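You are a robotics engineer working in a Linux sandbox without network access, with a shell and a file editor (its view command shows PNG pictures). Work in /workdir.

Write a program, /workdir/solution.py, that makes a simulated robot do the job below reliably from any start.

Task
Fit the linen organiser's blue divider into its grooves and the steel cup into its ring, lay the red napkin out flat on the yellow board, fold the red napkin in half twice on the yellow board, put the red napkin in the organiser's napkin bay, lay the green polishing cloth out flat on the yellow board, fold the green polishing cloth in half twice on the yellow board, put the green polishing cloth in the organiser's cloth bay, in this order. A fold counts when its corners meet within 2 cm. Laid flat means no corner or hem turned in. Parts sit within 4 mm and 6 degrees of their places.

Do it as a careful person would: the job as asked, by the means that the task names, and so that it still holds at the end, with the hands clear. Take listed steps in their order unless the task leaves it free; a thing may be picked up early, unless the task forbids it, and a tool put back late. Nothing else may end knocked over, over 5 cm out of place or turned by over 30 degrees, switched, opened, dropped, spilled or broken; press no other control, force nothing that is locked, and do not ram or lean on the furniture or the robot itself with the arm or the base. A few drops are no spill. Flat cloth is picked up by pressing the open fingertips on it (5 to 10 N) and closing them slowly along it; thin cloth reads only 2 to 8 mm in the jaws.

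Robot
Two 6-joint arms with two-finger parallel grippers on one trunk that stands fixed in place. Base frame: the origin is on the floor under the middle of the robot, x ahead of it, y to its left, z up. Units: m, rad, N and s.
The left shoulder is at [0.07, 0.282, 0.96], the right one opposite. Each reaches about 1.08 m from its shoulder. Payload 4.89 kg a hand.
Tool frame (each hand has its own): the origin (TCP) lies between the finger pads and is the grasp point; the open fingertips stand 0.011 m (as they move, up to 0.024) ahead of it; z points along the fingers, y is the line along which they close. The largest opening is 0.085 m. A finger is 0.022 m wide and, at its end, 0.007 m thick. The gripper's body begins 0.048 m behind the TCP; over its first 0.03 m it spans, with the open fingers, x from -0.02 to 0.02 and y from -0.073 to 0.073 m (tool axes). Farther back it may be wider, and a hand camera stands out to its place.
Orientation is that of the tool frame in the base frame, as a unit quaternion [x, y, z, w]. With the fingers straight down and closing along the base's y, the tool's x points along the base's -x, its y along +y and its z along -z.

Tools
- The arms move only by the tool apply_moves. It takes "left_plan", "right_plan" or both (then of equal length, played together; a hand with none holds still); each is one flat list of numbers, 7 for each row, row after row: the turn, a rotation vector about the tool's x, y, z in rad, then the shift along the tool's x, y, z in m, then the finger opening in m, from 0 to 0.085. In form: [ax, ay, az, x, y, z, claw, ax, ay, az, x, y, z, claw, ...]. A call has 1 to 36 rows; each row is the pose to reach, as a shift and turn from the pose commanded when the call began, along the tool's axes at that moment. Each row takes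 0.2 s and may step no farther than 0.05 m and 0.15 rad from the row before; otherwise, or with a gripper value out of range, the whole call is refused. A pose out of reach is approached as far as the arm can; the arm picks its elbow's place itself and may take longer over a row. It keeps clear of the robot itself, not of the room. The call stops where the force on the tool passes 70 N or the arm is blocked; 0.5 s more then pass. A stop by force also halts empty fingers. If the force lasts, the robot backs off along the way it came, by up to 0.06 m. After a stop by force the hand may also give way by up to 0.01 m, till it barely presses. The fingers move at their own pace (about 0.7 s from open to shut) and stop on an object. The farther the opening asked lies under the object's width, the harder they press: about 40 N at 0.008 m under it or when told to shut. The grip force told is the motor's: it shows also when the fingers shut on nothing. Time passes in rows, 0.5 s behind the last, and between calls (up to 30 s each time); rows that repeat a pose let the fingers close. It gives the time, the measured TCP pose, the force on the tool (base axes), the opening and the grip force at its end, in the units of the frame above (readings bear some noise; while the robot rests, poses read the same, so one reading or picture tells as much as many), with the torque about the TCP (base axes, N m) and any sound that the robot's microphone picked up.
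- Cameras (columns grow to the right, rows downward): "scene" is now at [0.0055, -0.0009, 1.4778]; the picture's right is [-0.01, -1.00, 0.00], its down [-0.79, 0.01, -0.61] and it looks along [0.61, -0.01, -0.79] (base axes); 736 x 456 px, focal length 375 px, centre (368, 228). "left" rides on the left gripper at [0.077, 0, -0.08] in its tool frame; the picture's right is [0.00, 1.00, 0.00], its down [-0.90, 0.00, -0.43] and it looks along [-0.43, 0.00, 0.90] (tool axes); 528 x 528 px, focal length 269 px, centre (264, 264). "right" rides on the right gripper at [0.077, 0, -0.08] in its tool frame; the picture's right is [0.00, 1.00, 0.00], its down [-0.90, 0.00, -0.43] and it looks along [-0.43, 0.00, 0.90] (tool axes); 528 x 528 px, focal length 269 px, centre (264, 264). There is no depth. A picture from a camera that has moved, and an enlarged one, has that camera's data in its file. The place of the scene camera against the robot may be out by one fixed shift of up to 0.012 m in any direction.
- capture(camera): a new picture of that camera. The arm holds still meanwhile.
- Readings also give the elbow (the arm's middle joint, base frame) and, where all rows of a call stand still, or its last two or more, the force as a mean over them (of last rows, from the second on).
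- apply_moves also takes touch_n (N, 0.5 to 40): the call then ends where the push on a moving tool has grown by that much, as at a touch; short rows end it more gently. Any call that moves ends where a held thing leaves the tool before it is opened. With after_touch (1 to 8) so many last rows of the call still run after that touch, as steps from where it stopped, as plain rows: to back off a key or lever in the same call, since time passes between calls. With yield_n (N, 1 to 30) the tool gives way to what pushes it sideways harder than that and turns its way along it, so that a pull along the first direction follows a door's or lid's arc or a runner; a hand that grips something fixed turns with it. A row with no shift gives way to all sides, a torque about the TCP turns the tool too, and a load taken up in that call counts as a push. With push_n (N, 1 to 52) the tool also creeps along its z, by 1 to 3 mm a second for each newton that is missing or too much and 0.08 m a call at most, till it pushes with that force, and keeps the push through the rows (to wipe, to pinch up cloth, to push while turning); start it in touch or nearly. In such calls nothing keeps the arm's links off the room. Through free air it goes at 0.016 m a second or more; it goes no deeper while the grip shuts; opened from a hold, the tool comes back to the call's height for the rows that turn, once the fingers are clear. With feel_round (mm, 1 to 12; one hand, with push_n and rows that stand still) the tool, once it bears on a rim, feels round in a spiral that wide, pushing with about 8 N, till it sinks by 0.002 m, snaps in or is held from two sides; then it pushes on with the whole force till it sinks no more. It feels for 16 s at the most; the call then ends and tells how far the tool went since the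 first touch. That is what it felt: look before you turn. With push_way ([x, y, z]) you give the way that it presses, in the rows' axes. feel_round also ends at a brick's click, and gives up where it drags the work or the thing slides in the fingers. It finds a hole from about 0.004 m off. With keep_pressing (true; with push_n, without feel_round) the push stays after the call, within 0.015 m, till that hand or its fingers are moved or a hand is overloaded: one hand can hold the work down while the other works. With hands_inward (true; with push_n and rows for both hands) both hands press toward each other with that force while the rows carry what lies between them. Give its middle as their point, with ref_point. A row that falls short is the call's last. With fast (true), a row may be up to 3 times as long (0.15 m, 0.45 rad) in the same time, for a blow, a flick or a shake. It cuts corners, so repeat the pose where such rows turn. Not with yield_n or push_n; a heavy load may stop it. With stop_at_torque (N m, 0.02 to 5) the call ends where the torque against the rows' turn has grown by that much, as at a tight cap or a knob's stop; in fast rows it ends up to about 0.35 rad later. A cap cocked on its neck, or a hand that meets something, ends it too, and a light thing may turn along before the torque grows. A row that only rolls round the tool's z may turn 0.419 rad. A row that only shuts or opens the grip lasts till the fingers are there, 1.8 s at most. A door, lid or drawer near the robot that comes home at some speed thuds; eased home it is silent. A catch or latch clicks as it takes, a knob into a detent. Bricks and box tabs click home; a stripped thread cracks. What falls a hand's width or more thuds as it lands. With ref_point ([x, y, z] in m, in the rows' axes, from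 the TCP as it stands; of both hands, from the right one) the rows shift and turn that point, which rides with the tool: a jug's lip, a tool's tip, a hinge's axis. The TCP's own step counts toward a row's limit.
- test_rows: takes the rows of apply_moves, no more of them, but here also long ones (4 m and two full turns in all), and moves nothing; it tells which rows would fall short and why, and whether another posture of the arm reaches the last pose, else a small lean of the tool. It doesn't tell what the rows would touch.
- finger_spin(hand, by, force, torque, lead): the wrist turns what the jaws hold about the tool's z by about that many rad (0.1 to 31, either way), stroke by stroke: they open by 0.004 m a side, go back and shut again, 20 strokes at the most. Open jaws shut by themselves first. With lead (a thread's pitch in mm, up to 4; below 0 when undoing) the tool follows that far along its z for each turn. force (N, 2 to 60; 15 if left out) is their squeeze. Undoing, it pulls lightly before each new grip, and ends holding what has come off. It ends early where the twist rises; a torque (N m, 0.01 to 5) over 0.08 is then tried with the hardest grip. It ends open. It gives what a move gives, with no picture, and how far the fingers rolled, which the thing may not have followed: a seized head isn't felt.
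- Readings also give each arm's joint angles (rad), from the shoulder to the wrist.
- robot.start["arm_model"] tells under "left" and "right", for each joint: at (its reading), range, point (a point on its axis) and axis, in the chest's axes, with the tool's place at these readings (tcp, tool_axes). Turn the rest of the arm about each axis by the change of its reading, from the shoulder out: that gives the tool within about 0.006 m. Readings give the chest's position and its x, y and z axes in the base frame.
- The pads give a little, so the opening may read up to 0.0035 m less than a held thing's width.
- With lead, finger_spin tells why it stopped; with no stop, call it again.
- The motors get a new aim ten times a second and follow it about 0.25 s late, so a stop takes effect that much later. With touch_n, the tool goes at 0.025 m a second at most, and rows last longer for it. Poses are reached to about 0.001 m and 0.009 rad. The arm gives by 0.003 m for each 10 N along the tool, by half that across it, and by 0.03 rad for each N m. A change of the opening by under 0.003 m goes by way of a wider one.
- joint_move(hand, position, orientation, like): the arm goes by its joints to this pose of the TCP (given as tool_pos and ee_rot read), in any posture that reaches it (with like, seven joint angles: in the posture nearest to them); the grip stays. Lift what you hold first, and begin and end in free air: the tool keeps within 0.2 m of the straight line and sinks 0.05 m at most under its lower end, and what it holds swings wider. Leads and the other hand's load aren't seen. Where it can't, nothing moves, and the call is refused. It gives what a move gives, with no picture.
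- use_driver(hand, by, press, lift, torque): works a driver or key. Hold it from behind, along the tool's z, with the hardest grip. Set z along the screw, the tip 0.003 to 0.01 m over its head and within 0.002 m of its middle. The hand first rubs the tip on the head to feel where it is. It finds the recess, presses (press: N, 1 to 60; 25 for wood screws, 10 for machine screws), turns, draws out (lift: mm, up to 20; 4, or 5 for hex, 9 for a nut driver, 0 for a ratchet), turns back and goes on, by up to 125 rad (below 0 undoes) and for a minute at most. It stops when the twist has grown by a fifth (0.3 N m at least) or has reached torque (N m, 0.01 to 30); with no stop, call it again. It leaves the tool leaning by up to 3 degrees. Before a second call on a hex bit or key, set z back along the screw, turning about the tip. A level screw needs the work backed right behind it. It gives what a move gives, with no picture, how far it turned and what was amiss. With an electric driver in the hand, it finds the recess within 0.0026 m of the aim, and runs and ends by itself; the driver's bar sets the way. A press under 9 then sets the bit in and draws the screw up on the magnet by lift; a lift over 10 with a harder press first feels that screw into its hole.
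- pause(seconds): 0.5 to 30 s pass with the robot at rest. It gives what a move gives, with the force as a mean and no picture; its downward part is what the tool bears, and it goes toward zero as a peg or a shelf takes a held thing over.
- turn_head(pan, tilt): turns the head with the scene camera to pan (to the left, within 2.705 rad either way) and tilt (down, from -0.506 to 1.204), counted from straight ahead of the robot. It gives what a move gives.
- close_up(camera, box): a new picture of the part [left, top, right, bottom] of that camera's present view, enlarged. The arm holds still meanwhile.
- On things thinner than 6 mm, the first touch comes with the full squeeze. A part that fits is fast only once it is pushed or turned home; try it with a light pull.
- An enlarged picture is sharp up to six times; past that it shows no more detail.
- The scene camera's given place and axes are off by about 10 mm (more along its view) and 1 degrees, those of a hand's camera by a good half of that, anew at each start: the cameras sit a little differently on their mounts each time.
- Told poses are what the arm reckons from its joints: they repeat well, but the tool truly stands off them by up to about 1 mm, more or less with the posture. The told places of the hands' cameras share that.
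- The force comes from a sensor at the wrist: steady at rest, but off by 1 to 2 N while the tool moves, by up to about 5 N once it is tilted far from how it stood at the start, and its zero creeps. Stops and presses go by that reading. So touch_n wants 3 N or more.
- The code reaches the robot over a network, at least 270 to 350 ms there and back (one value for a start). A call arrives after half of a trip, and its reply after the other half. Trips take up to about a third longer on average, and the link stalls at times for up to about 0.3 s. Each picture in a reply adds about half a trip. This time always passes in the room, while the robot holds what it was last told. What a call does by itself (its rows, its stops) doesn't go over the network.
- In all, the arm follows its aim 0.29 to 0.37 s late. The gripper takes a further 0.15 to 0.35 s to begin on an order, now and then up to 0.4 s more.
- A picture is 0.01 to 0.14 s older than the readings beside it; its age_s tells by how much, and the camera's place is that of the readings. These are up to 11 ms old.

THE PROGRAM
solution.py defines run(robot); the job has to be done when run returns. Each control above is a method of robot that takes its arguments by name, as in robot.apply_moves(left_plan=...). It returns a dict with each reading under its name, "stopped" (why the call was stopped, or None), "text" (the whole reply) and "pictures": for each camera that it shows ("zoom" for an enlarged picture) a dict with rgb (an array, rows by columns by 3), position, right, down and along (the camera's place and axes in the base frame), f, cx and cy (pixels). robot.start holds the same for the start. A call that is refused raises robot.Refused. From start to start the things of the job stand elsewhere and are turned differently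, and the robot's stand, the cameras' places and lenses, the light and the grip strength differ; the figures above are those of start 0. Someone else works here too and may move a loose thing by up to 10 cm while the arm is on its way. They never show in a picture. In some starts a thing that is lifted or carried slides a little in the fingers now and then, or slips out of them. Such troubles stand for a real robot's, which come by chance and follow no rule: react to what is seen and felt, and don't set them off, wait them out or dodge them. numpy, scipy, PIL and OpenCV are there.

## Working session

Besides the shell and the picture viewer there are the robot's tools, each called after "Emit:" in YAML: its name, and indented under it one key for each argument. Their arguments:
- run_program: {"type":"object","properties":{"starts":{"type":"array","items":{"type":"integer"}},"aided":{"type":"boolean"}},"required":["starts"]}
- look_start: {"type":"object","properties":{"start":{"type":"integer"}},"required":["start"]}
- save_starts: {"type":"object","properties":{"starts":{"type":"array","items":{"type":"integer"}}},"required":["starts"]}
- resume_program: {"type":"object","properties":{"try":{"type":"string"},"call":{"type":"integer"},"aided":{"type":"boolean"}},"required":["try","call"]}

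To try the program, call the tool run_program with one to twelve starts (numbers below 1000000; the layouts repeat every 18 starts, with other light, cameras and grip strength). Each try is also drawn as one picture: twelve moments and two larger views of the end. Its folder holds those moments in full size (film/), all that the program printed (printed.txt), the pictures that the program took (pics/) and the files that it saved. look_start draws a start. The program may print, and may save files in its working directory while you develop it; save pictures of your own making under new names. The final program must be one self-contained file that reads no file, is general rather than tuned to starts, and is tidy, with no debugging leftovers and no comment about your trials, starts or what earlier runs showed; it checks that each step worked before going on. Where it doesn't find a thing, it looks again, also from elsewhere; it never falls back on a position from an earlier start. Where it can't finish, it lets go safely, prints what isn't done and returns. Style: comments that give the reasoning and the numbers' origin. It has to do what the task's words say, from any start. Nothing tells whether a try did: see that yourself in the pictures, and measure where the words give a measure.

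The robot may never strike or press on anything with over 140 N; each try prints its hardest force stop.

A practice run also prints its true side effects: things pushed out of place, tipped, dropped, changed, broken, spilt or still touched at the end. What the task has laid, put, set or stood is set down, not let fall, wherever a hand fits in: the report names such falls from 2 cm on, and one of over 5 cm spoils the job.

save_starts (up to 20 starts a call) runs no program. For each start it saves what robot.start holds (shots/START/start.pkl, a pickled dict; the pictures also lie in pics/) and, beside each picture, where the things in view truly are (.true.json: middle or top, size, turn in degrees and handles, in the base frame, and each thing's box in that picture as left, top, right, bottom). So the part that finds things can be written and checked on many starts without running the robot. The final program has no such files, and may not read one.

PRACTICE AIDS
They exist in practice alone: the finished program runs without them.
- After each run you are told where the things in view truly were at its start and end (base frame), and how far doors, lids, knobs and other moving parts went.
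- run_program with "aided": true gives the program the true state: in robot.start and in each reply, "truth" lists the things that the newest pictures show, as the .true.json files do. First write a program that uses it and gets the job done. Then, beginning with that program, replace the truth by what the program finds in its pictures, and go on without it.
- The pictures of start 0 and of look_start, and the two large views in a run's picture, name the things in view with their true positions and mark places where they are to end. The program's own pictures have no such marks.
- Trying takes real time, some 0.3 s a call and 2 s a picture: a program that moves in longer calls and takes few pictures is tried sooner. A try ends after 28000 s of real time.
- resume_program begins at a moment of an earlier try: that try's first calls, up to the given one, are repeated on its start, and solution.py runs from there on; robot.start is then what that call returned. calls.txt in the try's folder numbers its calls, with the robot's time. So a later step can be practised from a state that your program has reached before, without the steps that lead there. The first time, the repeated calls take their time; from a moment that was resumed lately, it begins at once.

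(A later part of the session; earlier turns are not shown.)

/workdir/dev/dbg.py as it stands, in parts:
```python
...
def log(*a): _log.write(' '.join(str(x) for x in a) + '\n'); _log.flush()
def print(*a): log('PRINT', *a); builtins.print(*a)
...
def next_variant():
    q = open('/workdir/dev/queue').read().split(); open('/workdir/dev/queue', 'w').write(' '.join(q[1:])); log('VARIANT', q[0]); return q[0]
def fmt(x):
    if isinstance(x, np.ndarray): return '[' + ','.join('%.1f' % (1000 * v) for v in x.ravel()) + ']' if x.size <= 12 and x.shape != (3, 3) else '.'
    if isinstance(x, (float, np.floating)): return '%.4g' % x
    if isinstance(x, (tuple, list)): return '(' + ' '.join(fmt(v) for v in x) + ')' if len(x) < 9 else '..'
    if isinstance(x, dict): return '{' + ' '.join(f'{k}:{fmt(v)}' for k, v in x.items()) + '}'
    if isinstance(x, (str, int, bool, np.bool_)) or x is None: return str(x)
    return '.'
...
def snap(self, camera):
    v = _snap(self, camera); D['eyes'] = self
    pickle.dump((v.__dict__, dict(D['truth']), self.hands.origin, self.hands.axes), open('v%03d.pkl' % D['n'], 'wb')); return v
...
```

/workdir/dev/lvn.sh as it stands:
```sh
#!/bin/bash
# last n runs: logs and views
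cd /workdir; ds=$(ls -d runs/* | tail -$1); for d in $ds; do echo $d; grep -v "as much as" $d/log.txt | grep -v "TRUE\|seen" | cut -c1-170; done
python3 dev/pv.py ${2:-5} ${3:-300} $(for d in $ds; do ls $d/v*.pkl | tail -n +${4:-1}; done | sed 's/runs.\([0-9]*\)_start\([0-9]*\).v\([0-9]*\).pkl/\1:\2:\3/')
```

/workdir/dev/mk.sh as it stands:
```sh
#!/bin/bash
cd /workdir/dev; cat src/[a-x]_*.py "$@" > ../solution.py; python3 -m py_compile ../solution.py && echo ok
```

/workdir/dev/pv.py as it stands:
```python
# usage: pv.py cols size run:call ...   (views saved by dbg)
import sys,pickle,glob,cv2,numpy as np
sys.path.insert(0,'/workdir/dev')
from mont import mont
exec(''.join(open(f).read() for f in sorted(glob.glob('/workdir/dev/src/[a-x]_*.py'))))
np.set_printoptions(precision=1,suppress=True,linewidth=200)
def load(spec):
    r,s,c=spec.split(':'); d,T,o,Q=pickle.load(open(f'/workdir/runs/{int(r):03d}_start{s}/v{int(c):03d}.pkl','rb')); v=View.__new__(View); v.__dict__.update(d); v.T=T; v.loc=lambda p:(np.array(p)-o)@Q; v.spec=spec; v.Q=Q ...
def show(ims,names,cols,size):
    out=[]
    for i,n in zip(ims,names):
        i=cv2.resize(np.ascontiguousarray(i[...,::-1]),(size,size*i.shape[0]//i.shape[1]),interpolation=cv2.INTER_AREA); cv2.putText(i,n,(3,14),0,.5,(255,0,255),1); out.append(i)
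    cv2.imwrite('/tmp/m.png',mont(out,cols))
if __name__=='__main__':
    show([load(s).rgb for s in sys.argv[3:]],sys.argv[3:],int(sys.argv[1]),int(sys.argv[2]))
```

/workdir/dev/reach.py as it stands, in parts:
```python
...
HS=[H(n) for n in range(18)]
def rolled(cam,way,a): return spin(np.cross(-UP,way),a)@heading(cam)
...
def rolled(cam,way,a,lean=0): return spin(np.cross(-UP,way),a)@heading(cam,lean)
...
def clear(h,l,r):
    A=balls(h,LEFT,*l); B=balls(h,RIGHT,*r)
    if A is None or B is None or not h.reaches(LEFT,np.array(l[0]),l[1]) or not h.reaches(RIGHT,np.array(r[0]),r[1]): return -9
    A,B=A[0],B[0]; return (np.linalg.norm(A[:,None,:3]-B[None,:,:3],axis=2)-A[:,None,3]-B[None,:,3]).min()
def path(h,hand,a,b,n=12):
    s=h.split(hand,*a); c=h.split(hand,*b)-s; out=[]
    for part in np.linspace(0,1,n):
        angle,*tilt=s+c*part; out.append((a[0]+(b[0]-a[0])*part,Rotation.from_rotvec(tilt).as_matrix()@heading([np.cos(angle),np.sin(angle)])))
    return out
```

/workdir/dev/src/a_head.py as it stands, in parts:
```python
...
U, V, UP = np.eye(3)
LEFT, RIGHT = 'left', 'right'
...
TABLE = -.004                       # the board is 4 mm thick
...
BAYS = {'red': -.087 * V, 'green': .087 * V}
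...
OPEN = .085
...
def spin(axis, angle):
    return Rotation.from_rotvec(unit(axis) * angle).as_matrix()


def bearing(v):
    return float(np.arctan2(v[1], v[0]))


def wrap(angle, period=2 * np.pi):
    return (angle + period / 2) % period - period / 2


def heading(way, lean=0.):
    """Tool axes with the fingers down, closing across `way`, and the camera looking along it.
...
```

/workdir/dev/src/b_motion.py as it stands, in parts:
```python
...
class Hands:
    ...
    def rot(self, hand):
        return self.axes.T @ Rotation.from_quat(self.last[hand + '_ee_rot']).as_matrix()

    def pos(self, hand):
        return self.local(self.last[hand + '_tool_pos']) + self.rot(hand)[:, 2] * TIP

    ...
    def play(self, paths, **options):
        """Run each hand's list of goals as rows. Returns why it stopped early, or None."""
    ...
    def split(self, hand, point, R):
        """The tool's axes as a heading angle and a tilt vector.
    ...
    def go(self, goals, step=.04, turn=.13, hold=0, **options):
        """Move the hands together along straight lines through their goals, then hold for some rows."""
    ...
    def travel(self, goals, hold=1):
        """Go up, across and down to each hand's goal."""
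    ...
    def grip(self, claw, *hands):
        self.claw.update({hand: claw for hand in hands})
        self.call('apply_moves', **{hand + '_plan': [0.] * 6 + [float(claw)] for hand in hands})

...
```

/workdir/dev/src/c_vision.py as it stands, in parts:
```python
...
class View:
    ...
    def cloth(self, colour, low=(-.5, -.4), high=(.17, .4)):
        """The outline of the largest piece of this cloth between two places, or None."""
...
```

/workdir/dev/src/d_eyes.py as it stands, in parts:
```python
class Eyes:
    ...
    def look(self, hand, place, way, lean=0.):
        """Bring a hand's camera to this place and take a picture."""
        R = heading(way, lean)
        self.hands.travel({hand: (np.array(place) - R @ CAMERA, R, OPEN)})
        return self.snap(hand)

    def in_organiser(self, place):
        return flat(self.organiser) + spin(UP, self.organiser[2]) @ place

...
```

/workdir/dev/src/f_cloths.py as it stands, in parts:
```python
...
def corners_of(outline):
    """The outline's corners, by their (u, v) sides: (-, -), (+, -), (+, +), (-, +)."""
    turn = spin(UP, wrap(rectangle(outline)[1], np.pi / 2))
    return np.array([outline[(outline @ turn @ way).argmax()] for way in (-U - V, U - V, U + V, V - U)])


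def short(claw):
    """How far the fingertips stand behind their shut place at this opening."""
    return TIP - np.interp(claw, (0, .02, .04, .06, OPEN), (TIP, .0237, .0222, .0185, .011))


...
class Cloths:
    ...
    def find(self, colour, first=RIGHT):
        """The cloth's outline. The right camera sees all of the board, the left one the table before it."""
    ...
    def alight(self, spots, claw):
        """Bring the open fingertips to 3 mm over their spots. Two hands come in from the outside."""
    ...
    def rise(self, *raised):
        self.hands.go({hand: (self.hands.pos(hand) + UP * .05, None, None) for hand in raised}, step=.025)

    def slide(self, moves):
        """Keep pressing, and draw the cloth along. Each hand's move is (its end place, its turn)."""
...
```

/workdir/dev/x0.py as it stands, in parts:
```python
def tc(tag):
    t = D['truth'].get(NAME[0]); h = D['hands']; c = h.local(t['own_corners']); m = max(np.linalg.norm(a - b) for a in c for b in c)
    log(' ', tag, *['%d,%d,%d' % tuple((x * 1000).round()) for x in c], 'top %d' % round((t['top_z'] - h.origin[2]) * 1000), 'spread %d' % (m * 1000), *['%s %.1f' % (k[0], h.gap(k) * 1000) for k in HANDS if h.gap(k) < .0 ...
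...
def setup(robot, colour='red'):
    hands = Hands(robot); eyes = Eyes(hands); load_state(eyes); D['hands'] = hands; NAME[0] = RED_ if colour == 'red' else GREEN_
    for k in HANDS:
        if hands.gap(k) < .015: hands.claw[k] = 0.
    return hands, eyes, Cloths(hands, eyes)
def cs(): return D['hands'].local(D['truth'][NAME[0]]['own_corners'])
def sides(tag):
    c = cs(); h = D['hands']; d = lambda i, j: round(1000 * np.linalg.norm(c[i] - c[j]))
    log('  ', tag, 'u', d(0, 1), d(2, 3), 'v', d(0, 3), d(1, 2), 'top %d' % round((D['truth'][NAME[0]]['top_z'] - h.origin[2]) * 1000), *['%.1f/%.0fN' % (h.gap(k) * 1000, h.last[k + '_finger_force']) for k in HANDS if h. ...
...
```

```bash
cd /workdir; cat > dev/r1.py <<'E'
from reach import *
A=np.array
L=(5,11,16,0,10)
for wp,a in (((.11,0,.15),0),((.11,-.05,.1),.5),((.11,-.05,.1),1.0),((.15,-.1,.1),1.0),((.2,-.15,.1),1.0),((.11,0,.1),1.0)):
  w=(A(wp),rolled(-U,V,a,-.2))
  c1=[int(1000*clear(HS[n],((-.108,-.205,-.02),rolled(U,V,1.0)),w)) for n in L]
  c2=[[int(1000*min(clear(HS[n],((-.108,-.177,.008),rolled(U,V,r)),p) for p in path(HS[n],RIGHT,w,(A([.108,-.21,.06]),rolled(-U,V,1.0,-.2)),7)+[((.108,-.2,-.02),rolled(-U,V,1.0,-.2))])) for n in L] for r in (.3,.55)]
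  print(wp,a,c1,c2)
E
python3 dev/r1.py
```

```text
(0.11, 0, 0.15) 0 [114, 89, 64, 141, 154] [[0, 5, 12, 19, 42], [-3, 1, 7, 17, 35]]
(0.11, -0.05, 0.1) 0.5 [85, 68, 45, 116, 157] [[5, 10, 16, 21, 38], [0, 4, 9, 16, 38]]
(0.11, -0.05, 0.1) 1.0 [57, 41, 20, 62, 72] [[44, 49, 55, 63, 77], [22, 27, 27, 40, 59]]
(0.15, -0.1, 0.1) 1.0 [51, 21, -2, 78, 92] [[92, 87, 88, 114, 127], [46, 32, 27, 84, 105]]
(0.2, -0.15, 0.1) 1.0 [34, 0, -22, 93, 127] [[93, 87, 88, 127, 127], [46, 32, 27, 92, 112]]
(0.11, 0, 0.1) 1.0 [60, 46, 32, 82, 89] [[29, 34, 40, 45, 61], [22, 27, 27, 38, 53]]
```

```bash
cd /workdir
cat > dev/x10.py <<'E'
EDGE = -.177
def rolled(cam, way, a): return spin(np.cross(-UP, way), a) @ heading(cam)
def take_hem(hands, eyes, h, u, cam, roll=1.0, claw=.06):
    R = rolled(cam, V, roll); d = R[:, 2]; n = np.cross(U, d)
    def at(v, z, g): return np.array([u, EDGE + v, TABLE + z]) + d * short(g) + n * g / 2, R, g
    hands.travel({h: at(-.04, -.028, claw)}, hold=0)
    hands.go({h: [at(-.004, -.028, claw)]}, step=.01, hold=1); eyes.snap(h)
    hands.go({h: [at(-.004, 0, claw)] + [at(-.003, .001, g) for g in np.linspace(claw, 0, 7)[1:]]}, step=.008, hold=1)
    hands.grip(0, h); eyes.snap(h); tc('shut'); log('    tip', fmt(hands.pos(h)))
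def run(robot):
    hands, eyes, cl = setup(robot)
    try:
        c = corners_of(eyes.snap(RIGHT).cloth('red')); tc('start')
        mid = c.mean(0); ang = np.pi / 2 - bearing(c[1] + c[2] - c[0] - c[3]); R = spin(UP, -ang) @ heading(U)
        cl.alight({RIGHT: (mid + UP * .002, R)}, OPEN)
        hands.play({RIGHT: [(mid * (1 - k) + hands.pos(RIGHT) - mid + np.array([0, -.01, 0]) * k, spin(UP, ang * k) @ R, OPEN) for k in np.r_[[0] * 3, np.linspace(0, 1, 22)]]}, push_n=5); tc('turned')
        cl.slide({RIGHT: (np.array([0, EDGE - .022 + .125, 0]), 0)}); eyes.snap(RIGHT); tc('slid')
        u = -.012
        take_hem(hands, eyes, RIGHT, u, U)
        def to(stops, step=.02, hold=0):
            hands.go({RIGHT: [(np.array([u, v, z]), rolled(U, V, roll), None) for v, z, roll in stops]}, step=step, hold=hold)
        L, x0 = .231, -.125
        to([(-.17, .03, .9), (-.10, .15, .5), (-.06, L + .03, .3), (x0 - .02, L + .03, .3)], hold=4); eyes.snap(RIGHT); tc('up')
        to([(x0 - .01, L - .004, .3), (x0 + .03, L - .018, .3), (x0 + .135, .108, .3)], .012, 1); eyes.snap(RIGHT); tc('half')
        to([(x0 + .04, .035, .9)], .012, 1); eyes.snap(RIGHT); tc('near')
        k = cs(); free = k[k[:, 2].argsort()[:2]]; x = free[:, 1].mean()
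        to([(x + .016, .014, .9)], .01, 1); eyes.snap(RIGHT); tc('down')
        hands.grip(.018, RIGHT); tc('opened')
        to([(x - .02, .016, .9), (x - .04, .06, .9)], .008); eyes.snap(RIGHT)
        cl.find('red'); tc('FOLDED')
    except Exception: log(traceback.format_exc()[-400:])
E
dev/mk.sh dbg.py x0.py x10.py
```

```text
ok
```

Emit:
resume_program:
  try: "038_start137"
  call: 126
  aided: true

```text
start 137: the program ran to its end; ended at 358 s after 26 calls; force stops 0; side effects: none; picture: runs/043_start137/film.png
truly, at the start (base frame, m): divider middle [0.793, -0.017, 0.773], turned -44.0 degrees; straw cup middle [0.706, 0.089, 0.775], turned 134.0 degrees; red napkin middle [0.441, -0.019, 0.741], its own corners [[0.259, -0.011, 0.741], [0.426, -0.196, 0.739], [0.615, -0.029, 0.745], [0.447, 0.156, 0.741]], 100% lying open; yellow board top [0.651, -0.151, 0.744], turned -45.0 degrees; organiser's napkin bay top [0.799, -0.371, 0.745], turned -45.0 degrees; green polishing cloth middle [0.555, 0.155, 0.74], its own corners [[0.375, 0.159, 0.711], [0.534, -0.028, 0.742], [0.734, 0.139, 0.741], [0.565, 0.329, 0.718]], 100% lying open; organiser's cloth bay top [0.922, -0.247, 0.745], turned -45.0 degrees; measure leaflet middle [0.885, 0.388, 0.873], turned 45.0 degrees; divider rest middle [0.793, -0.017, 0.75], turned -44.0 degrees; valve spring middle [0.933, 0.028, 0.763], turned 135.0 degrees; linen organiser middle [0.84, -0.288, 0.757], turned -45.0 degrees; plunger middle [0.99, 0.085, 0.777], turned 135.0 degrees
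truly, at the end (base frame, m): divider middle [0.863, -0.309, 0.772], turned -45.0 degrees; straw cup middle [0.882, -0.123, 0.78], turned 123.0 degrees; red napkin middle [0.564, -0.23, 0.75], its own corners [[0.486, -0.235, 0.742], [0.476, -0.249, 0.733], [0.504, -0.228, 0.741], [0.492, -0.231, 0.745]], 28% lying open; yellow board top [0.651, -0.151, 0.744], turned -45.0 degrees; organiser's napkin bay top [0.8, -0.37, 0.745], turned -45.0 degrees; green polishing cloth middle [0.59, 0.136, 0.741], its own corners [[0.405, 0.181, 0.74], [0.545, -0.039, 0.744], [0.763, 0.089, 0.741], [0.632, 0.312, 0.741]], 100% lying open; organiser's cloth bay top [0.923, -0.247, 0.745], turned -45.0 degrees; divider rest middle [0.808, -0.034, 0.75], turned -46.0 degrees; linen organiser middle [0.84, -0.288, 0.757], turned -45.0 degrees; valve spring middle [0.933, 0.028, 0.763], turned 135.0 degrees; chamber seal middle [0.993, -0.032, 0.761], turned 135.0 degrees
```

```bash
cd /workdir; dev/lvn.sh 1 5 330 1
```

```text
runs/043_start137
  start -125,-5,0 124,4,0 125,6,1 -122,-6,1 top 15 spread 250
  turned -65,-135,0 -58,113,0 -59,115,1 -63,-133,1 top 15 spread 249
  slid -62,-197,-14 -59,50,0 -61,51,1 -60,-195,-11 top 15 spread 248
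     c8 TEXT right hand out of reach, approached as far as the arm can: row 13 (row 13: the arm would meet the robot's body; short by 0.017 m and 0.0 rad)
  shut -61,-201,4 -59,47,0 -61,49,1 -59,-200,6 top 15 spread 250 r 2.4
    tip [-11.8,-180.8,-1.6]
  up -59,-161,276 -66,-146,30 -66,-142,31 -59,-150,279 top 279 spread 249 r 2.0
  half -59,-7,124 -57,-141,0 -57,-112,0 -60,4,127 top 127 spread 192 r 2.0
  near -56,-112,34 -57,-141,0 -57,-112,0 -58,-104,43 top 46 spread 56 r 2.0
  down -59,-135,16 -59,-151,-1 -49,-121,0 -58,-129,22 top 25 spread 31 r 2.0
  opened -59,-139,6 -59,-156,-1 -48,-122,0 -56,-133,6 top 22 spread 35 r 18.0
  FOLDED -58,-176,-3 -55,-193,-12 -50,-158,-4 -56,-169,0 top 21 spread 35
```

View /tmp/m.png

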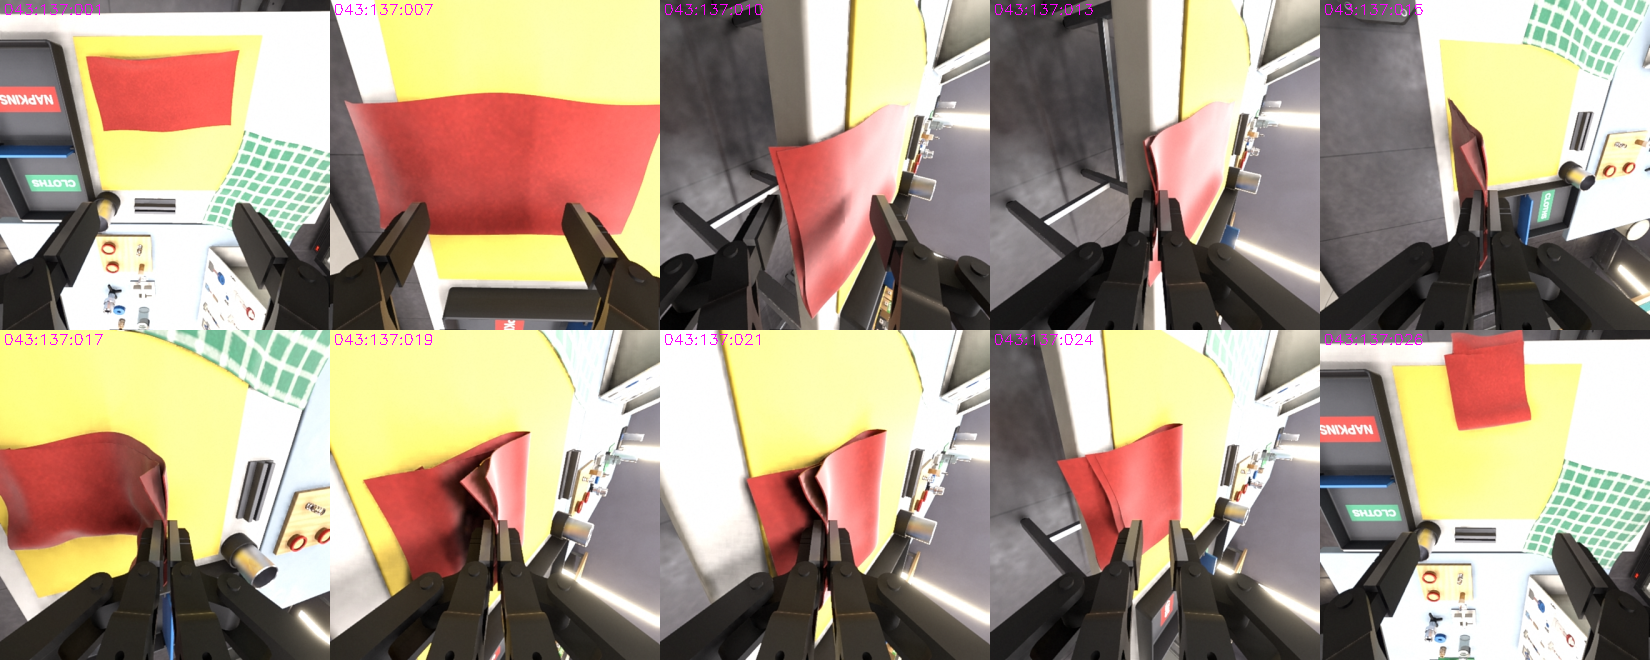

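```bash
cd /workdir
python3 - <<'E'
s=open('/workdir/dev/x10.py').read()
a=s.index("        L, x0 =")
s=s[:a]+'''        L, x0 = .231, -.08
        to([(-.17, .03, .9), (-.12, .15, .5), (-.12, L + .02, .3), (-.21, L + .02, .3), (-.21, L - .035, .3)], hold=2); tc('up')
        to([(x0 + .065, L - .035, .3)], .015); eyes.snap(RIGHT); tc('wiped')
        to([(x0 + .155, .108, .3)], .012, 1); tc('half')
        to([(x0 + .04, .035, .9)], .012, 1); eyes.snap(RIGHT); tc('near')
        k = cs(); o = k[:, 2].argsort(); d = k[o[:2]].mean(0) - k[o[2:]].mean(0); u += d[0]; x = x0 + .04 + d[1] + .004
        to([(x, .019, .9)], .01, 1); tc('down')
        hands.grip(.012, RIGHT); tc('opened')
        to([(x - .03, .022, .9), (x - .04, .06, .9)], .008); eyes.snap(RIGHT)
        c = corners_of(cl.find('red')); tc('FOLDED')
        mid = c.mean(0); ang = wrap(-bearing(c[1] - c[0]), np.pi); R = spin(UP, -ang) @ heading(V)
        hem = (c[0] + c[1]) / 2
        cl.alight({RIGHT: (hem + V * .065 + UP * .006, R)}, .07)
        cl.slide({RIGHT: (np.array([.04, EDGE - .022 + .065, 0]), ang)}); eyes.snap(RIGHT); tc('slid')
        u = .04 - .012
        take_hem(hands, eyes, RIGHT, u, U)
        to([(-.17, .03, .9), (-.14, .16, .45)]); eyes.snap(RIGHT); tc('up')
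        bay = eyes.in_organiser(BAYS['red']); u = bay[0] - .012; y = bay[1]
        to([(y + .02, .15, .45)], hold=2); eyes.snap(RIGHT); tc('over')
        to([(y + .02, .11, .45), (y + .0, .07, .45)], .01); eyes.snap(RIGHT); tc('touch')
        to([(y - .032, .022, .45)], .01); eyes.snap(RIGHT); tc('in')
        hands.grip(.012, RIGHT); tc('opened')
        to([(y - .05, .045, .45), (y - .05, .09, .45)], .008); tc('out')
        eyes.look(RIGHT, bay + UP * .27 - V * .12, V); tc('STOWED')
    except Exception: log(traceback.format_exc()[-400:])
'''
s=s.replace("hands.travel({h: at(-.04, -.028, claw)}, hold=0)","hands.travel({h: at(-.028, -.028, claw)}, hold=0)").replace("hold=1); eyes.snap(h)\n    hands.go","hold=1)\n    hands.go").replace("np.array([0, -.01, 0]) * k","np.array([.04, -.01, 0]) * k").replace("np.array([0, EDGE - .022 + .125, 0]), 0)}); eyes.snap(RIGHT)","np.array([.04, EDGE - .022 + .125, 0]), 0)})").replace("        u = -.012\n","        u = .028\n")
open('/workdir/dev/x10.py','w').write(s)
E
dev/mk.sh dbg.py x0.py x10.py
```

```text
ok
```

Emit:
resume_program:
  try: "038_start137"
  call: 126
  aided: true

```text
start 137: the program ran to its end; ended at 402 s after 45 calls; force stops 0; side effects: none; picture: runs/044_start137/film.png
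truly, at the start (base frame, m): divider middle [0.793, -0.017, 0.773], turned -44.0 degrees; straw cup middle [0.706, 0.089, 0.775], turned 134.0 degrees; red napkin middle [0.441, -0.019, 0.741], its own corners [[0.259, -0.011, 0.741], [0.426, -0.196, 0.739], [0.615, -0.029, 0.745], [0.447, 0.156, 0.741]], 100% lying open; yellow board top [0.651, -0.151, 0.744], turned -45.0 degrees; organiser's napkin bay top [0.799, -0.371, 0.745], turned -45.0 degrees; green polishing cloth middle [0.555, 0.155, 0.74], its own corners [[0.375, 0.159, 0.711], [0.534, -0.028, 0.742], [0.734, 0.139, 0.741], [0.565, 0.329, 0.718]], 100% lying open; organiser's cloth bay top [0.922, -0.247, 0.745], turned -45.0 degrees; measure leaflet middle [0.885, 0.388, 0.873], turned 45.0 degrees; divider rest middle [0.793, -0.017, 0.75], turned -44.0 degrees; valve spring middle [0.933, 0.028, 0.763], turned 135.0 degrees; linen organiser middle [0.84, -0.288, 0.757], turned -45.0 degrees; plunger middle [0.99, 0.085, 0.777], turned 135.0 degrees
truly, at the end (base frame, m): divider middle [0.863, -0.309, 0.772], turned -45.0 degrees; straw cup middle [0.882, -0.123, 0.78], turned 123.0 degrees; red napkin middle [0.79, -0.377, 0.755], its own corners [[0.714, -0.374, 0.757], [0.718, -0.381, 0.759], [0.717, -0.377, 0.758], [0.722, -0.365, 0.767]], 25% lying open; yellow board top [0.651, -0.151, 0.744], turned -45.0 degrees; organiser's napkin bay top [0.8, -0.37, 0.745], turned -45.0 degrees; green polishing cloth middle [0.59, 0.136, 0.741], its own corners [[0.405, 0.181, 0.74], [0.545, -0.039, 0.744], [0.763, 0.089, 0.741], [0.632, 0.312, 0.741]], 100% lying open; organiser's cloth bay top [0.923, -0.247, 0.745], turned -45.0 degrees; linen organiser middle [0.84, -0.288, 0.757], turned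 -45.0 degrees; divider rest middle [0.808, -0.034, 0.75], turned -46.0 degrees
```

```bash
cd /workdir; dev/lvn.sh 1 6 275 2
```

```text
runs/044_start137
  start -125,-5,0 124,4,0 125,6,1 -122,-6,1 top 15 spread 250
  turned -22,-138,0 -17,112,0 -19,113,1 -21,-135,1 top 15 spread 251
  slid -21,-199,-14 -20,48,0 -21,50,1 -19,-197,-12 top 15 spread 248
  shut -20,-203,3 -20,46,0 -23,47,1 -18,-201,4 top 15 spread 249 r 2.4
    tip [28.0,-180.5,-1.2]
  up -18,-224,214 -23,-213,-34 -22,-209,-34 -18,-218,214 top 214 spread 248 r 2.0
  wiped -19,-31,215 -24,-65,0 -29,-61,0 -18,-25,215 top 215 spread 218 r 2.0
  half -19,59,126 -25,-64,0 -29,-61,0 -18,65,126 top 126 spread 180 r 2.0
  near -14,-70,34 -27,-66,0 -29,-63,0 -17,-61,42 top 46 spread 43 r 2.0
  down -33,-56,26 -27,-66,0 -29,-63,0 -32,-53,26 top 32 spread 29 r 2.0
  opened -34,-59,18 -27,-66,0 -29,-63,0 -33,-53,15 top 31 spread 21 r 12.0
  FOLDED -36,-62,2 -27,-66,0 -29,-63,0 -35,-54,2 top 32 spread 14
  slid -21,-200,-10 -10,-203,-13 -13,-197,-16 -21,-192,-7 top 27 spread 17
  shut -22,-201,11 -9,-202,10 -11,-201,4 -21,-194,8 top 28 spread 14 r 3.6
    tip [28.2,-179.2,1.3]
  up -20,-148,175 -9,-150,176 -11,-151,170 -20,-144,170 top 176 spread 14 r 2.7
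  over 199,-41,169 211,-42,170 208,-44,164 199,-37,164 top 170 spread 15 r 2.7
  touch 198,-61,90 210,-62,91 208,-63,85 198,-57,85 top 91 spread 14 r 2.7
  in 199,-90,43 211,-95,42 208,-95,37 201,-86,38 top 43 spread 14 r 3.2
  opened 200,-102,40 211,-103,40 208,-103,38 200,-94,33 top 42 spread 15 r 12.0
  out 202,-114,12 210,-116,14 206,-114,13 201,-102,22 top 27 spread 18 r 12.0
  STOWED 202,-114,12 210,-116,14 206,-114,13 201,-102,22 top 27 spread 18
```

View /tmp/m.png

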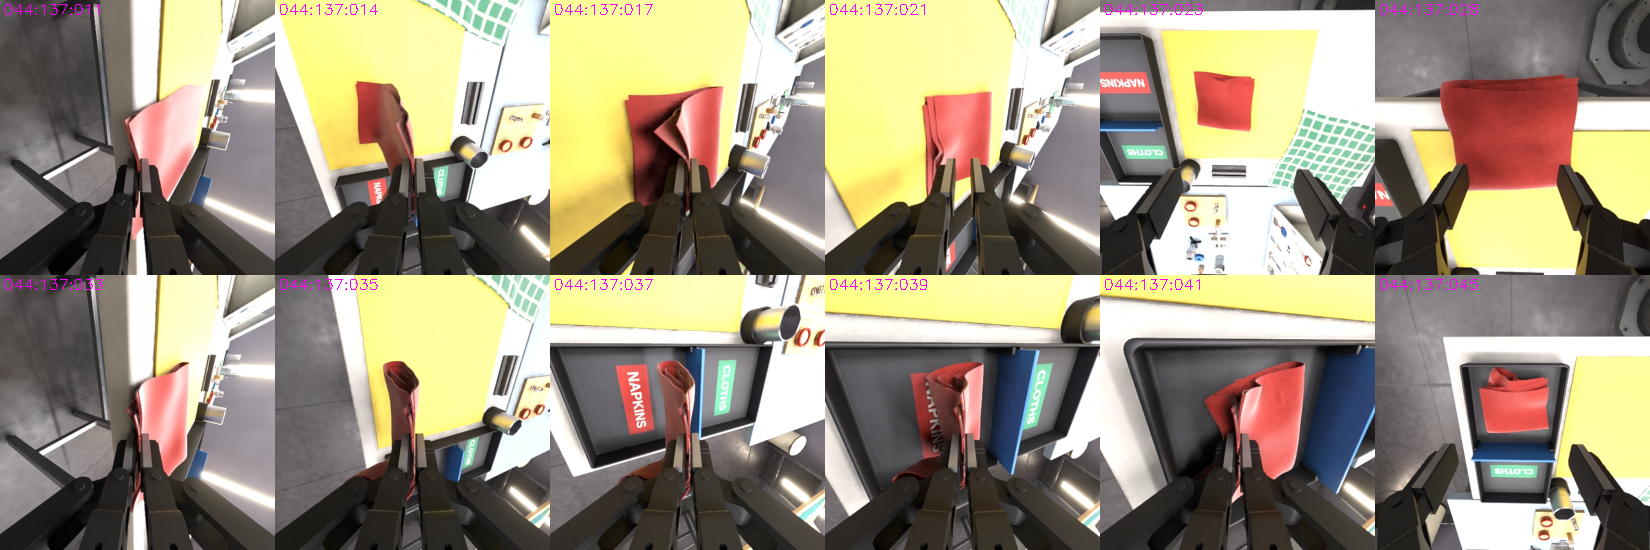

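```bash
cd /workdir
cat > dev/x11.py <<'E'
EDGE = -.177
def rolled(cam, way, a): return spin(np.cross(-UP, way), a) @ heading(cam)
def take_hem(hands, eyes, h, u, cam, roll=1.0, claw=.06):
    R = rolled(cam, V, roll); d = R[:, 2]; n = np.cross(U, d)
    def at(v, z, g): return np.array([u, EDGE + v, TABLE + z]) + d * short(g) + n * g / 2, R, g
    hands.travel({h: at(-.028, -.028, claw)}, hold=0)
    hands.go({h: [at(-.004, -.028, claw)]}, step=.01, hold=1)
    hands.go({h: [at(-.004, 0, claw)] + [at(-.003, .001, g) for g in np.linspace(claw, 0, 7)[1:]]}, step=.008, hold=1)
    hands.grip(0, h); eyes.snap(h); tc('shut')
def run(robot):
    hands, eyes, cl = setup(robot, 'green')
    try:
        high, far, yaw = map(float, next_variant().split(','))
        eyes.snap(LEFT); c = cs(); tc('start')
        ang = np.pi / 2 - bearing(c[2] - c[1]); T = spin(UP, ang); p = c[1] + T.T @ np.array([-.11, .05, 0]); p[2] = TABLE
        cl.alight({LEFT: (p, T.T @ heading(-V))}, .07)
        cl.slide({LEFT: (np.array([-.172 - .11, EDGE - .02 + .05, 0]), ang)}); eyes.snap(LEFT); tc('slid')
        hands.travel({RIGHT: (np.array([0, -.04, .26]), heading(-U), OPEN)}, hold=0)
        u = cs()[1][0] - .02
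        take_hem(hands, eyes, LEFT, u, U)
        def to(stops, step=.01, hold=0):
            hands.go({LEFT: [(np.array([x, v, z]), spin(UP, y) @ rolled(U, V, roll), None) for x, v, z, roll, y in stops]}, step=step, hold=hold)
        to([(u, -.175, .02, .9, 0), (u + .01, -.177 + high * .5, high, .7, 0)]); eyes.snap(RIGHT); tc('up')
        to([(u + far * .6, -.177 + high * .5, high, .7, yaw * .6)]); eyes.snap(RIGHT); tc('over')
        to([(u + far, -.13, .016, .9, yaw)]); eyes.snap(RIGHT); tc('down')
        hands.grip(.012, LEFT)
        w = spin(UP, yaw) @ V; p = hands.pos(LEFT); hands.go({LEFT: [(p - w * .03 + UP * .003, None, None), (p - w * .04 + UP * .05, None, None)]}, step=.008)
        eyes.snap(RIGHT); tc('free')
        c = cs(); ang = np.pi / 2 - bearing(c[2] - c[1]); T = spin(UP, ang); p = c[1] + T.T @ np.array([-.03, .06, 0]); p[2] = 0
        cl.alight({RIGHT: (p, T.T @ heading(U))}, .06)
        s = hands.pos(RIGHT); R = hands.rot(RIGHT); mid = np.array([.05, -.04, s[2]]); end = np.array([.10, -.07, s[2]])
        hands.play({RIGHT: [(s + (mid - s) * k, R, .06) for k in np.r_[[0] * 3, np.linspace(0, 1, 15)]] + [(mid + (end - mid) * k, spin(UP, ang * k) @ R, .06) for k in np.linspace(0, 1, 14)]}, push_n=5)
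        cl.rise(RIGHT); cl.find('green'); tc('END'); sides('end')
    except Exception: log(traceback.format_exc()[-400:])
E
dev/mk.sh dbg.py x0.py x11.py; echo "0.08,0.13,0.4" > dev/queue
```

```text
ok
```

Emit:
resume_program:
  try: "038_start127"
  call: 154
  aided: true

```text
start 127: the program ran to its end; ended at 489 s after 28 calls; force stops 0; side effects: none; picture: runs/045_start127/film.png
truly, at the start (base frame, m): divider middle [0.868, 0.121, 0.773], turned -44.0 degrees; straw cup middle [0.769, 0.215, 0.775], turned 140.0 degrees; red napkin middle [0.487, 0.099, 0.738], its own corners [[0.322, 0.108, 0.701], [0.502, -0.064, 0.709], [0.659, 0.104, 0.745], [0.476, 0.273, 0.741]], 96% lying open; yellow board top [0.721, -0.01, 0.744], turned -45.0 degrees; organiser's napkin bay top [0.87, -0.229, 0.745], turned -45.0 degrees; green polishing cloth middle [0.625, 0.293, 0.74], its own corners [[0.435, 0.277, 0.734], [0.632, 0.109, 0.747], [0.806, 0.306, 0.741], [0.618, 0.464, 0.711]], 100% lying open; organiser's cloth bay top [0.993, -0.106, 0.745], turned -45.0 degrees
truly, at the end (base frame, m): divider middle [0.934, -0.168, 0.772], turned -45.0 degrees; straw cup middle [0.953, 0.019, 0.78], turned 146.0 degrees; red napkin middle [0.87, -0.235, 0.756], its own corners [[0.916, -0.226, 0.746], [0.947, -0.232, 0.746], [0.953, -0.232, 0.747], [0.916, -0.249, 0.746]], 23% lying open; yellow board top [0.721, -0.01, 0.744], turned -45.0 degrees; organiser's napkin bay top [0.871, -0.229, 0.745], turned -45.0 degrees; green polishing cloth middle [0.701, -0.026, 0.745], its own corners [[0.519, -0.078, 0.739], [0.738, -0.203, 0.745], [0.876, 0.018, 0.745], [0.651, 0.149, 0.745]], 100% lying open; organiser's cloth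 bay top [0.994, -0.105, 0.745], turned -45.0 degrees; divider rest middle [0.882, 0.107, 0.75], turned -45.0 degrees; linen organiser middle [0.912, -0.146, 0.757], turned -45.0 degrees; valve spring middle [1.004, 0.17, 0.763], turned 135.0 degrees; chamber seal middle [1.064, 0.11, 0.761], turned 135.0 degrees
```

```bash
cd /workdir; dev/lvn.sh 1 4 400 1
```

```text
runs/045_start127
VARIANT 0.08,0.13,0.4
  start -412,-142,-14 -154,-137,-1 -156,126,-3 -411,121,-18 top 2 spread 370
  slid -405,-199,-41 -173,-197,-11 -171,66,-3 -405,63,-40 top 1 spread 355
  shut -406,-200,-41 -174,-197,10 -169,62,-3 -407,63,-37 top 10 spread 355 l 2.3
  up -382,-209,-26 -164,-150,94 -172,72,-3 -410,44,-37 top 94 spread 351 l 2.0
  over -268,-207,-67 -93,-144,96 -163,77,-3 -401,-28,-4 top 96 spread 344 l 2.0
  down -248,-193,-97 -39,-137,29 -167,84,-3 -387,-57,-3 top 29 spread 358 l 2.0
  free -249,-193,-97 -30,-140,1 -167,84,-3 -387,-57,-3 top 4 spread 365 l 11.9
  END -96,-190,-5 148,-125,1 90,129,1 -162,64,1 top 11 spread 369
   end u 252 260 v 263 261 top 11
```

View /tmp/m.png

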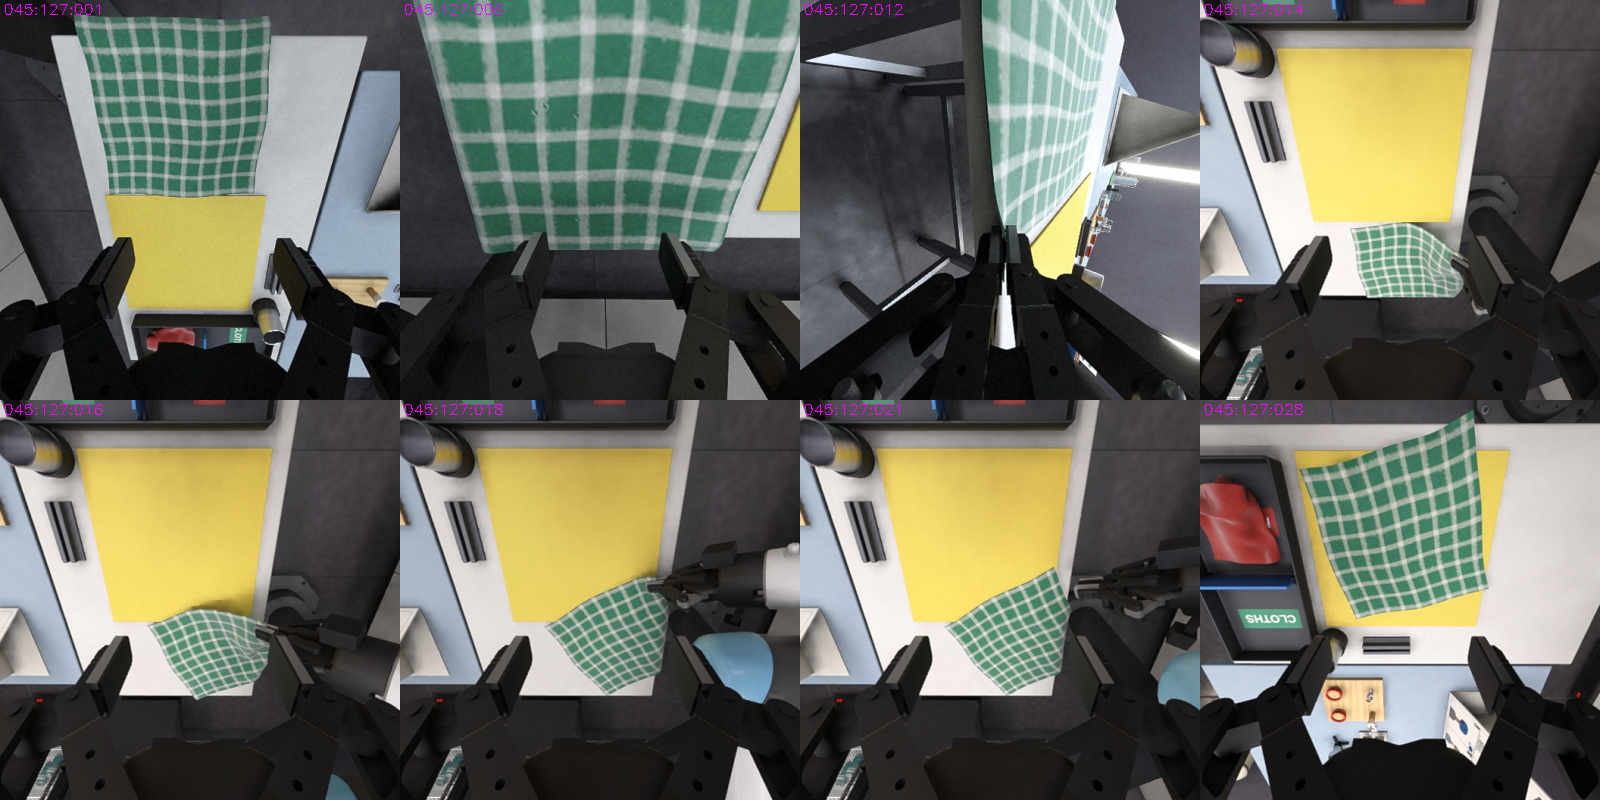

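```bash
cd /workdir
cat > dev/r1.py <<'E'
from reach import *
A=np.array
L=(5,11,16,4,0,8,10)
def C(l,r): return [int(1000*clear(HS[n],l,r)) for n in L]
print(L)
for u0 in (-.02,.02):
  print('u0',u0)
  uL,uR=u0-.105,u0+.105
  for w in ((A([uR,0,.1]),rolled(U,V,1.0)),(A([uR,.03,.15]),rolled(U,V,.9)),(A([uR,.0,.2]),rolled(U,V,1.0))):
    print(w[0],'Lgrasp',C(((uL,-.19,-.012),rolled(U,V,1.0)),w))
    for r in (.3,.5): print('  path',r,[int(1000*min(clear(HS[n],((uL,-.17,.01),rolled(U,V,r)),p) for p in path(HS[n],RIGHT,w,(A([uR,-.19,.1]),rolled(U,V,1.0)),6)+[((uR,-.19,-.012),rolled(U,V,1.0))])) for n in L])
  for v,z,r in ((-.17,.03,.5),(-.12,.15,.4),(-.21,.26,.3),(-.21,.2,.3),(-.21,.2,.1),(.075,.11,.3),(.075,.11,.5),(-.06,.02,.9)):
    print((v,z,r),C(((uL,v,z),rolled(U,V,r)),((uR,v,z),rolled(U,V,r))))
E
python3 dev/r1.py
```

```text
(5, 11, 16, 4, 0, 8, 10)
u0 -0.02
[0.1 0.  0.1] Lgrasp [58, 41, 26, 74, 103, 106, 115]
  path 0.3 [63, 69, 75, 83, 83, 88, 103]
  path 0.5 [54, 56, 50, 74, 75, 80, 94]
[0.1 0.  0.1] Lgrasp [75, 56, 37, 86, 128, 161, 166]
  path 0.3 [54, 60, 66, 73, 72, 77, 90]
  path 0.5 [46, 52, 50, 68, 68, 74, 88]
[0.1 0.  0.2] Lgrasp [73, 45, 26, 77, 132, 161, 166]
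  path 0.3 [56, 62, 68, 75, 75, 81, 95]
  path 0.5 [47, 53, 50, 69, 70, 75, 91]
(-0.17, 0.03, 0.5) [40, 45, 51, 62, 64, 72, 94]
(-0.12, 0.15, 0.4) [51, 57, 64, 72, 73, 79, 99]
(-0.21, 0.26, 0.3) [39, 44, 49, 59, 61, 69, 90]
(-0.21, 0.2, 0.3) [39, 44, 49, 59, 61, 69, 90]
(-0.21, 0.2, 0.1) [46, 51, 58, 66, 67, 74, 94]
(0.075, 0.11, 0.3) [79, 85, 92, 96, 94, 98, 111]
(0.075, 0.11, 0.5) [78, 84, 91, 96, 94, 98, 111]
(-0.06, 0.02, 0.9) [61, 68, 75, 86, 87, 94, 110]
u0 0.02
[0.1 0.  0.1] Lgrasp [76, 54, 38, 77, 101, 104, 112]
  path 0.3 [59, 64, 70, 78, 79, 84, 99]
  path 0.5 [50, 55, 54, 70, 70, 76, 90]
[0.1 0.  0.1] Lgrasp [95, 71, 51, 91, 133, 160, 164]
  path 0.3 [50, 55, 61, 68, 68, 73, 86]
  path 0.5 [43, 47, 53, 62, 64, 70, 84]
[0.1 0.  0.2] Lgrasp [94, 67, 40, 86, 139, 160, 164]
  path 0.3 [52, 58, 63, 71, 71, 77, 91]
  path 0.5 [43, 48, 54, 64, 65, 71, 86]
(-0.17, 0.03, 0.5) [37, 41, 46, 56, 59, 67, 87]
(-0.12, 0.15, 0.4) [48, 53, 58, 67, 68, 74, 93]
(-0.21, 0.26, 0.3) [36, 40, 45, 54, 56, 64, 84]
(-0.21, 0.2, 0.3) [36, 40, 45, 54, 56, 64, 84]
(-0.21, 0.2, 0.1) [43, 47, 52, 61, 62, 69, 88]
(0.075, 0.11, 0.3) [74, 80, 86, 91, 89, 93, 107]
(0.075, 0.11, 0.5) [74, 79, 86, 91, 90, 94, 108]
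(-0.06, 0.02, 0.9) [57, 63, 69, 80, 82, 90, 106]
```

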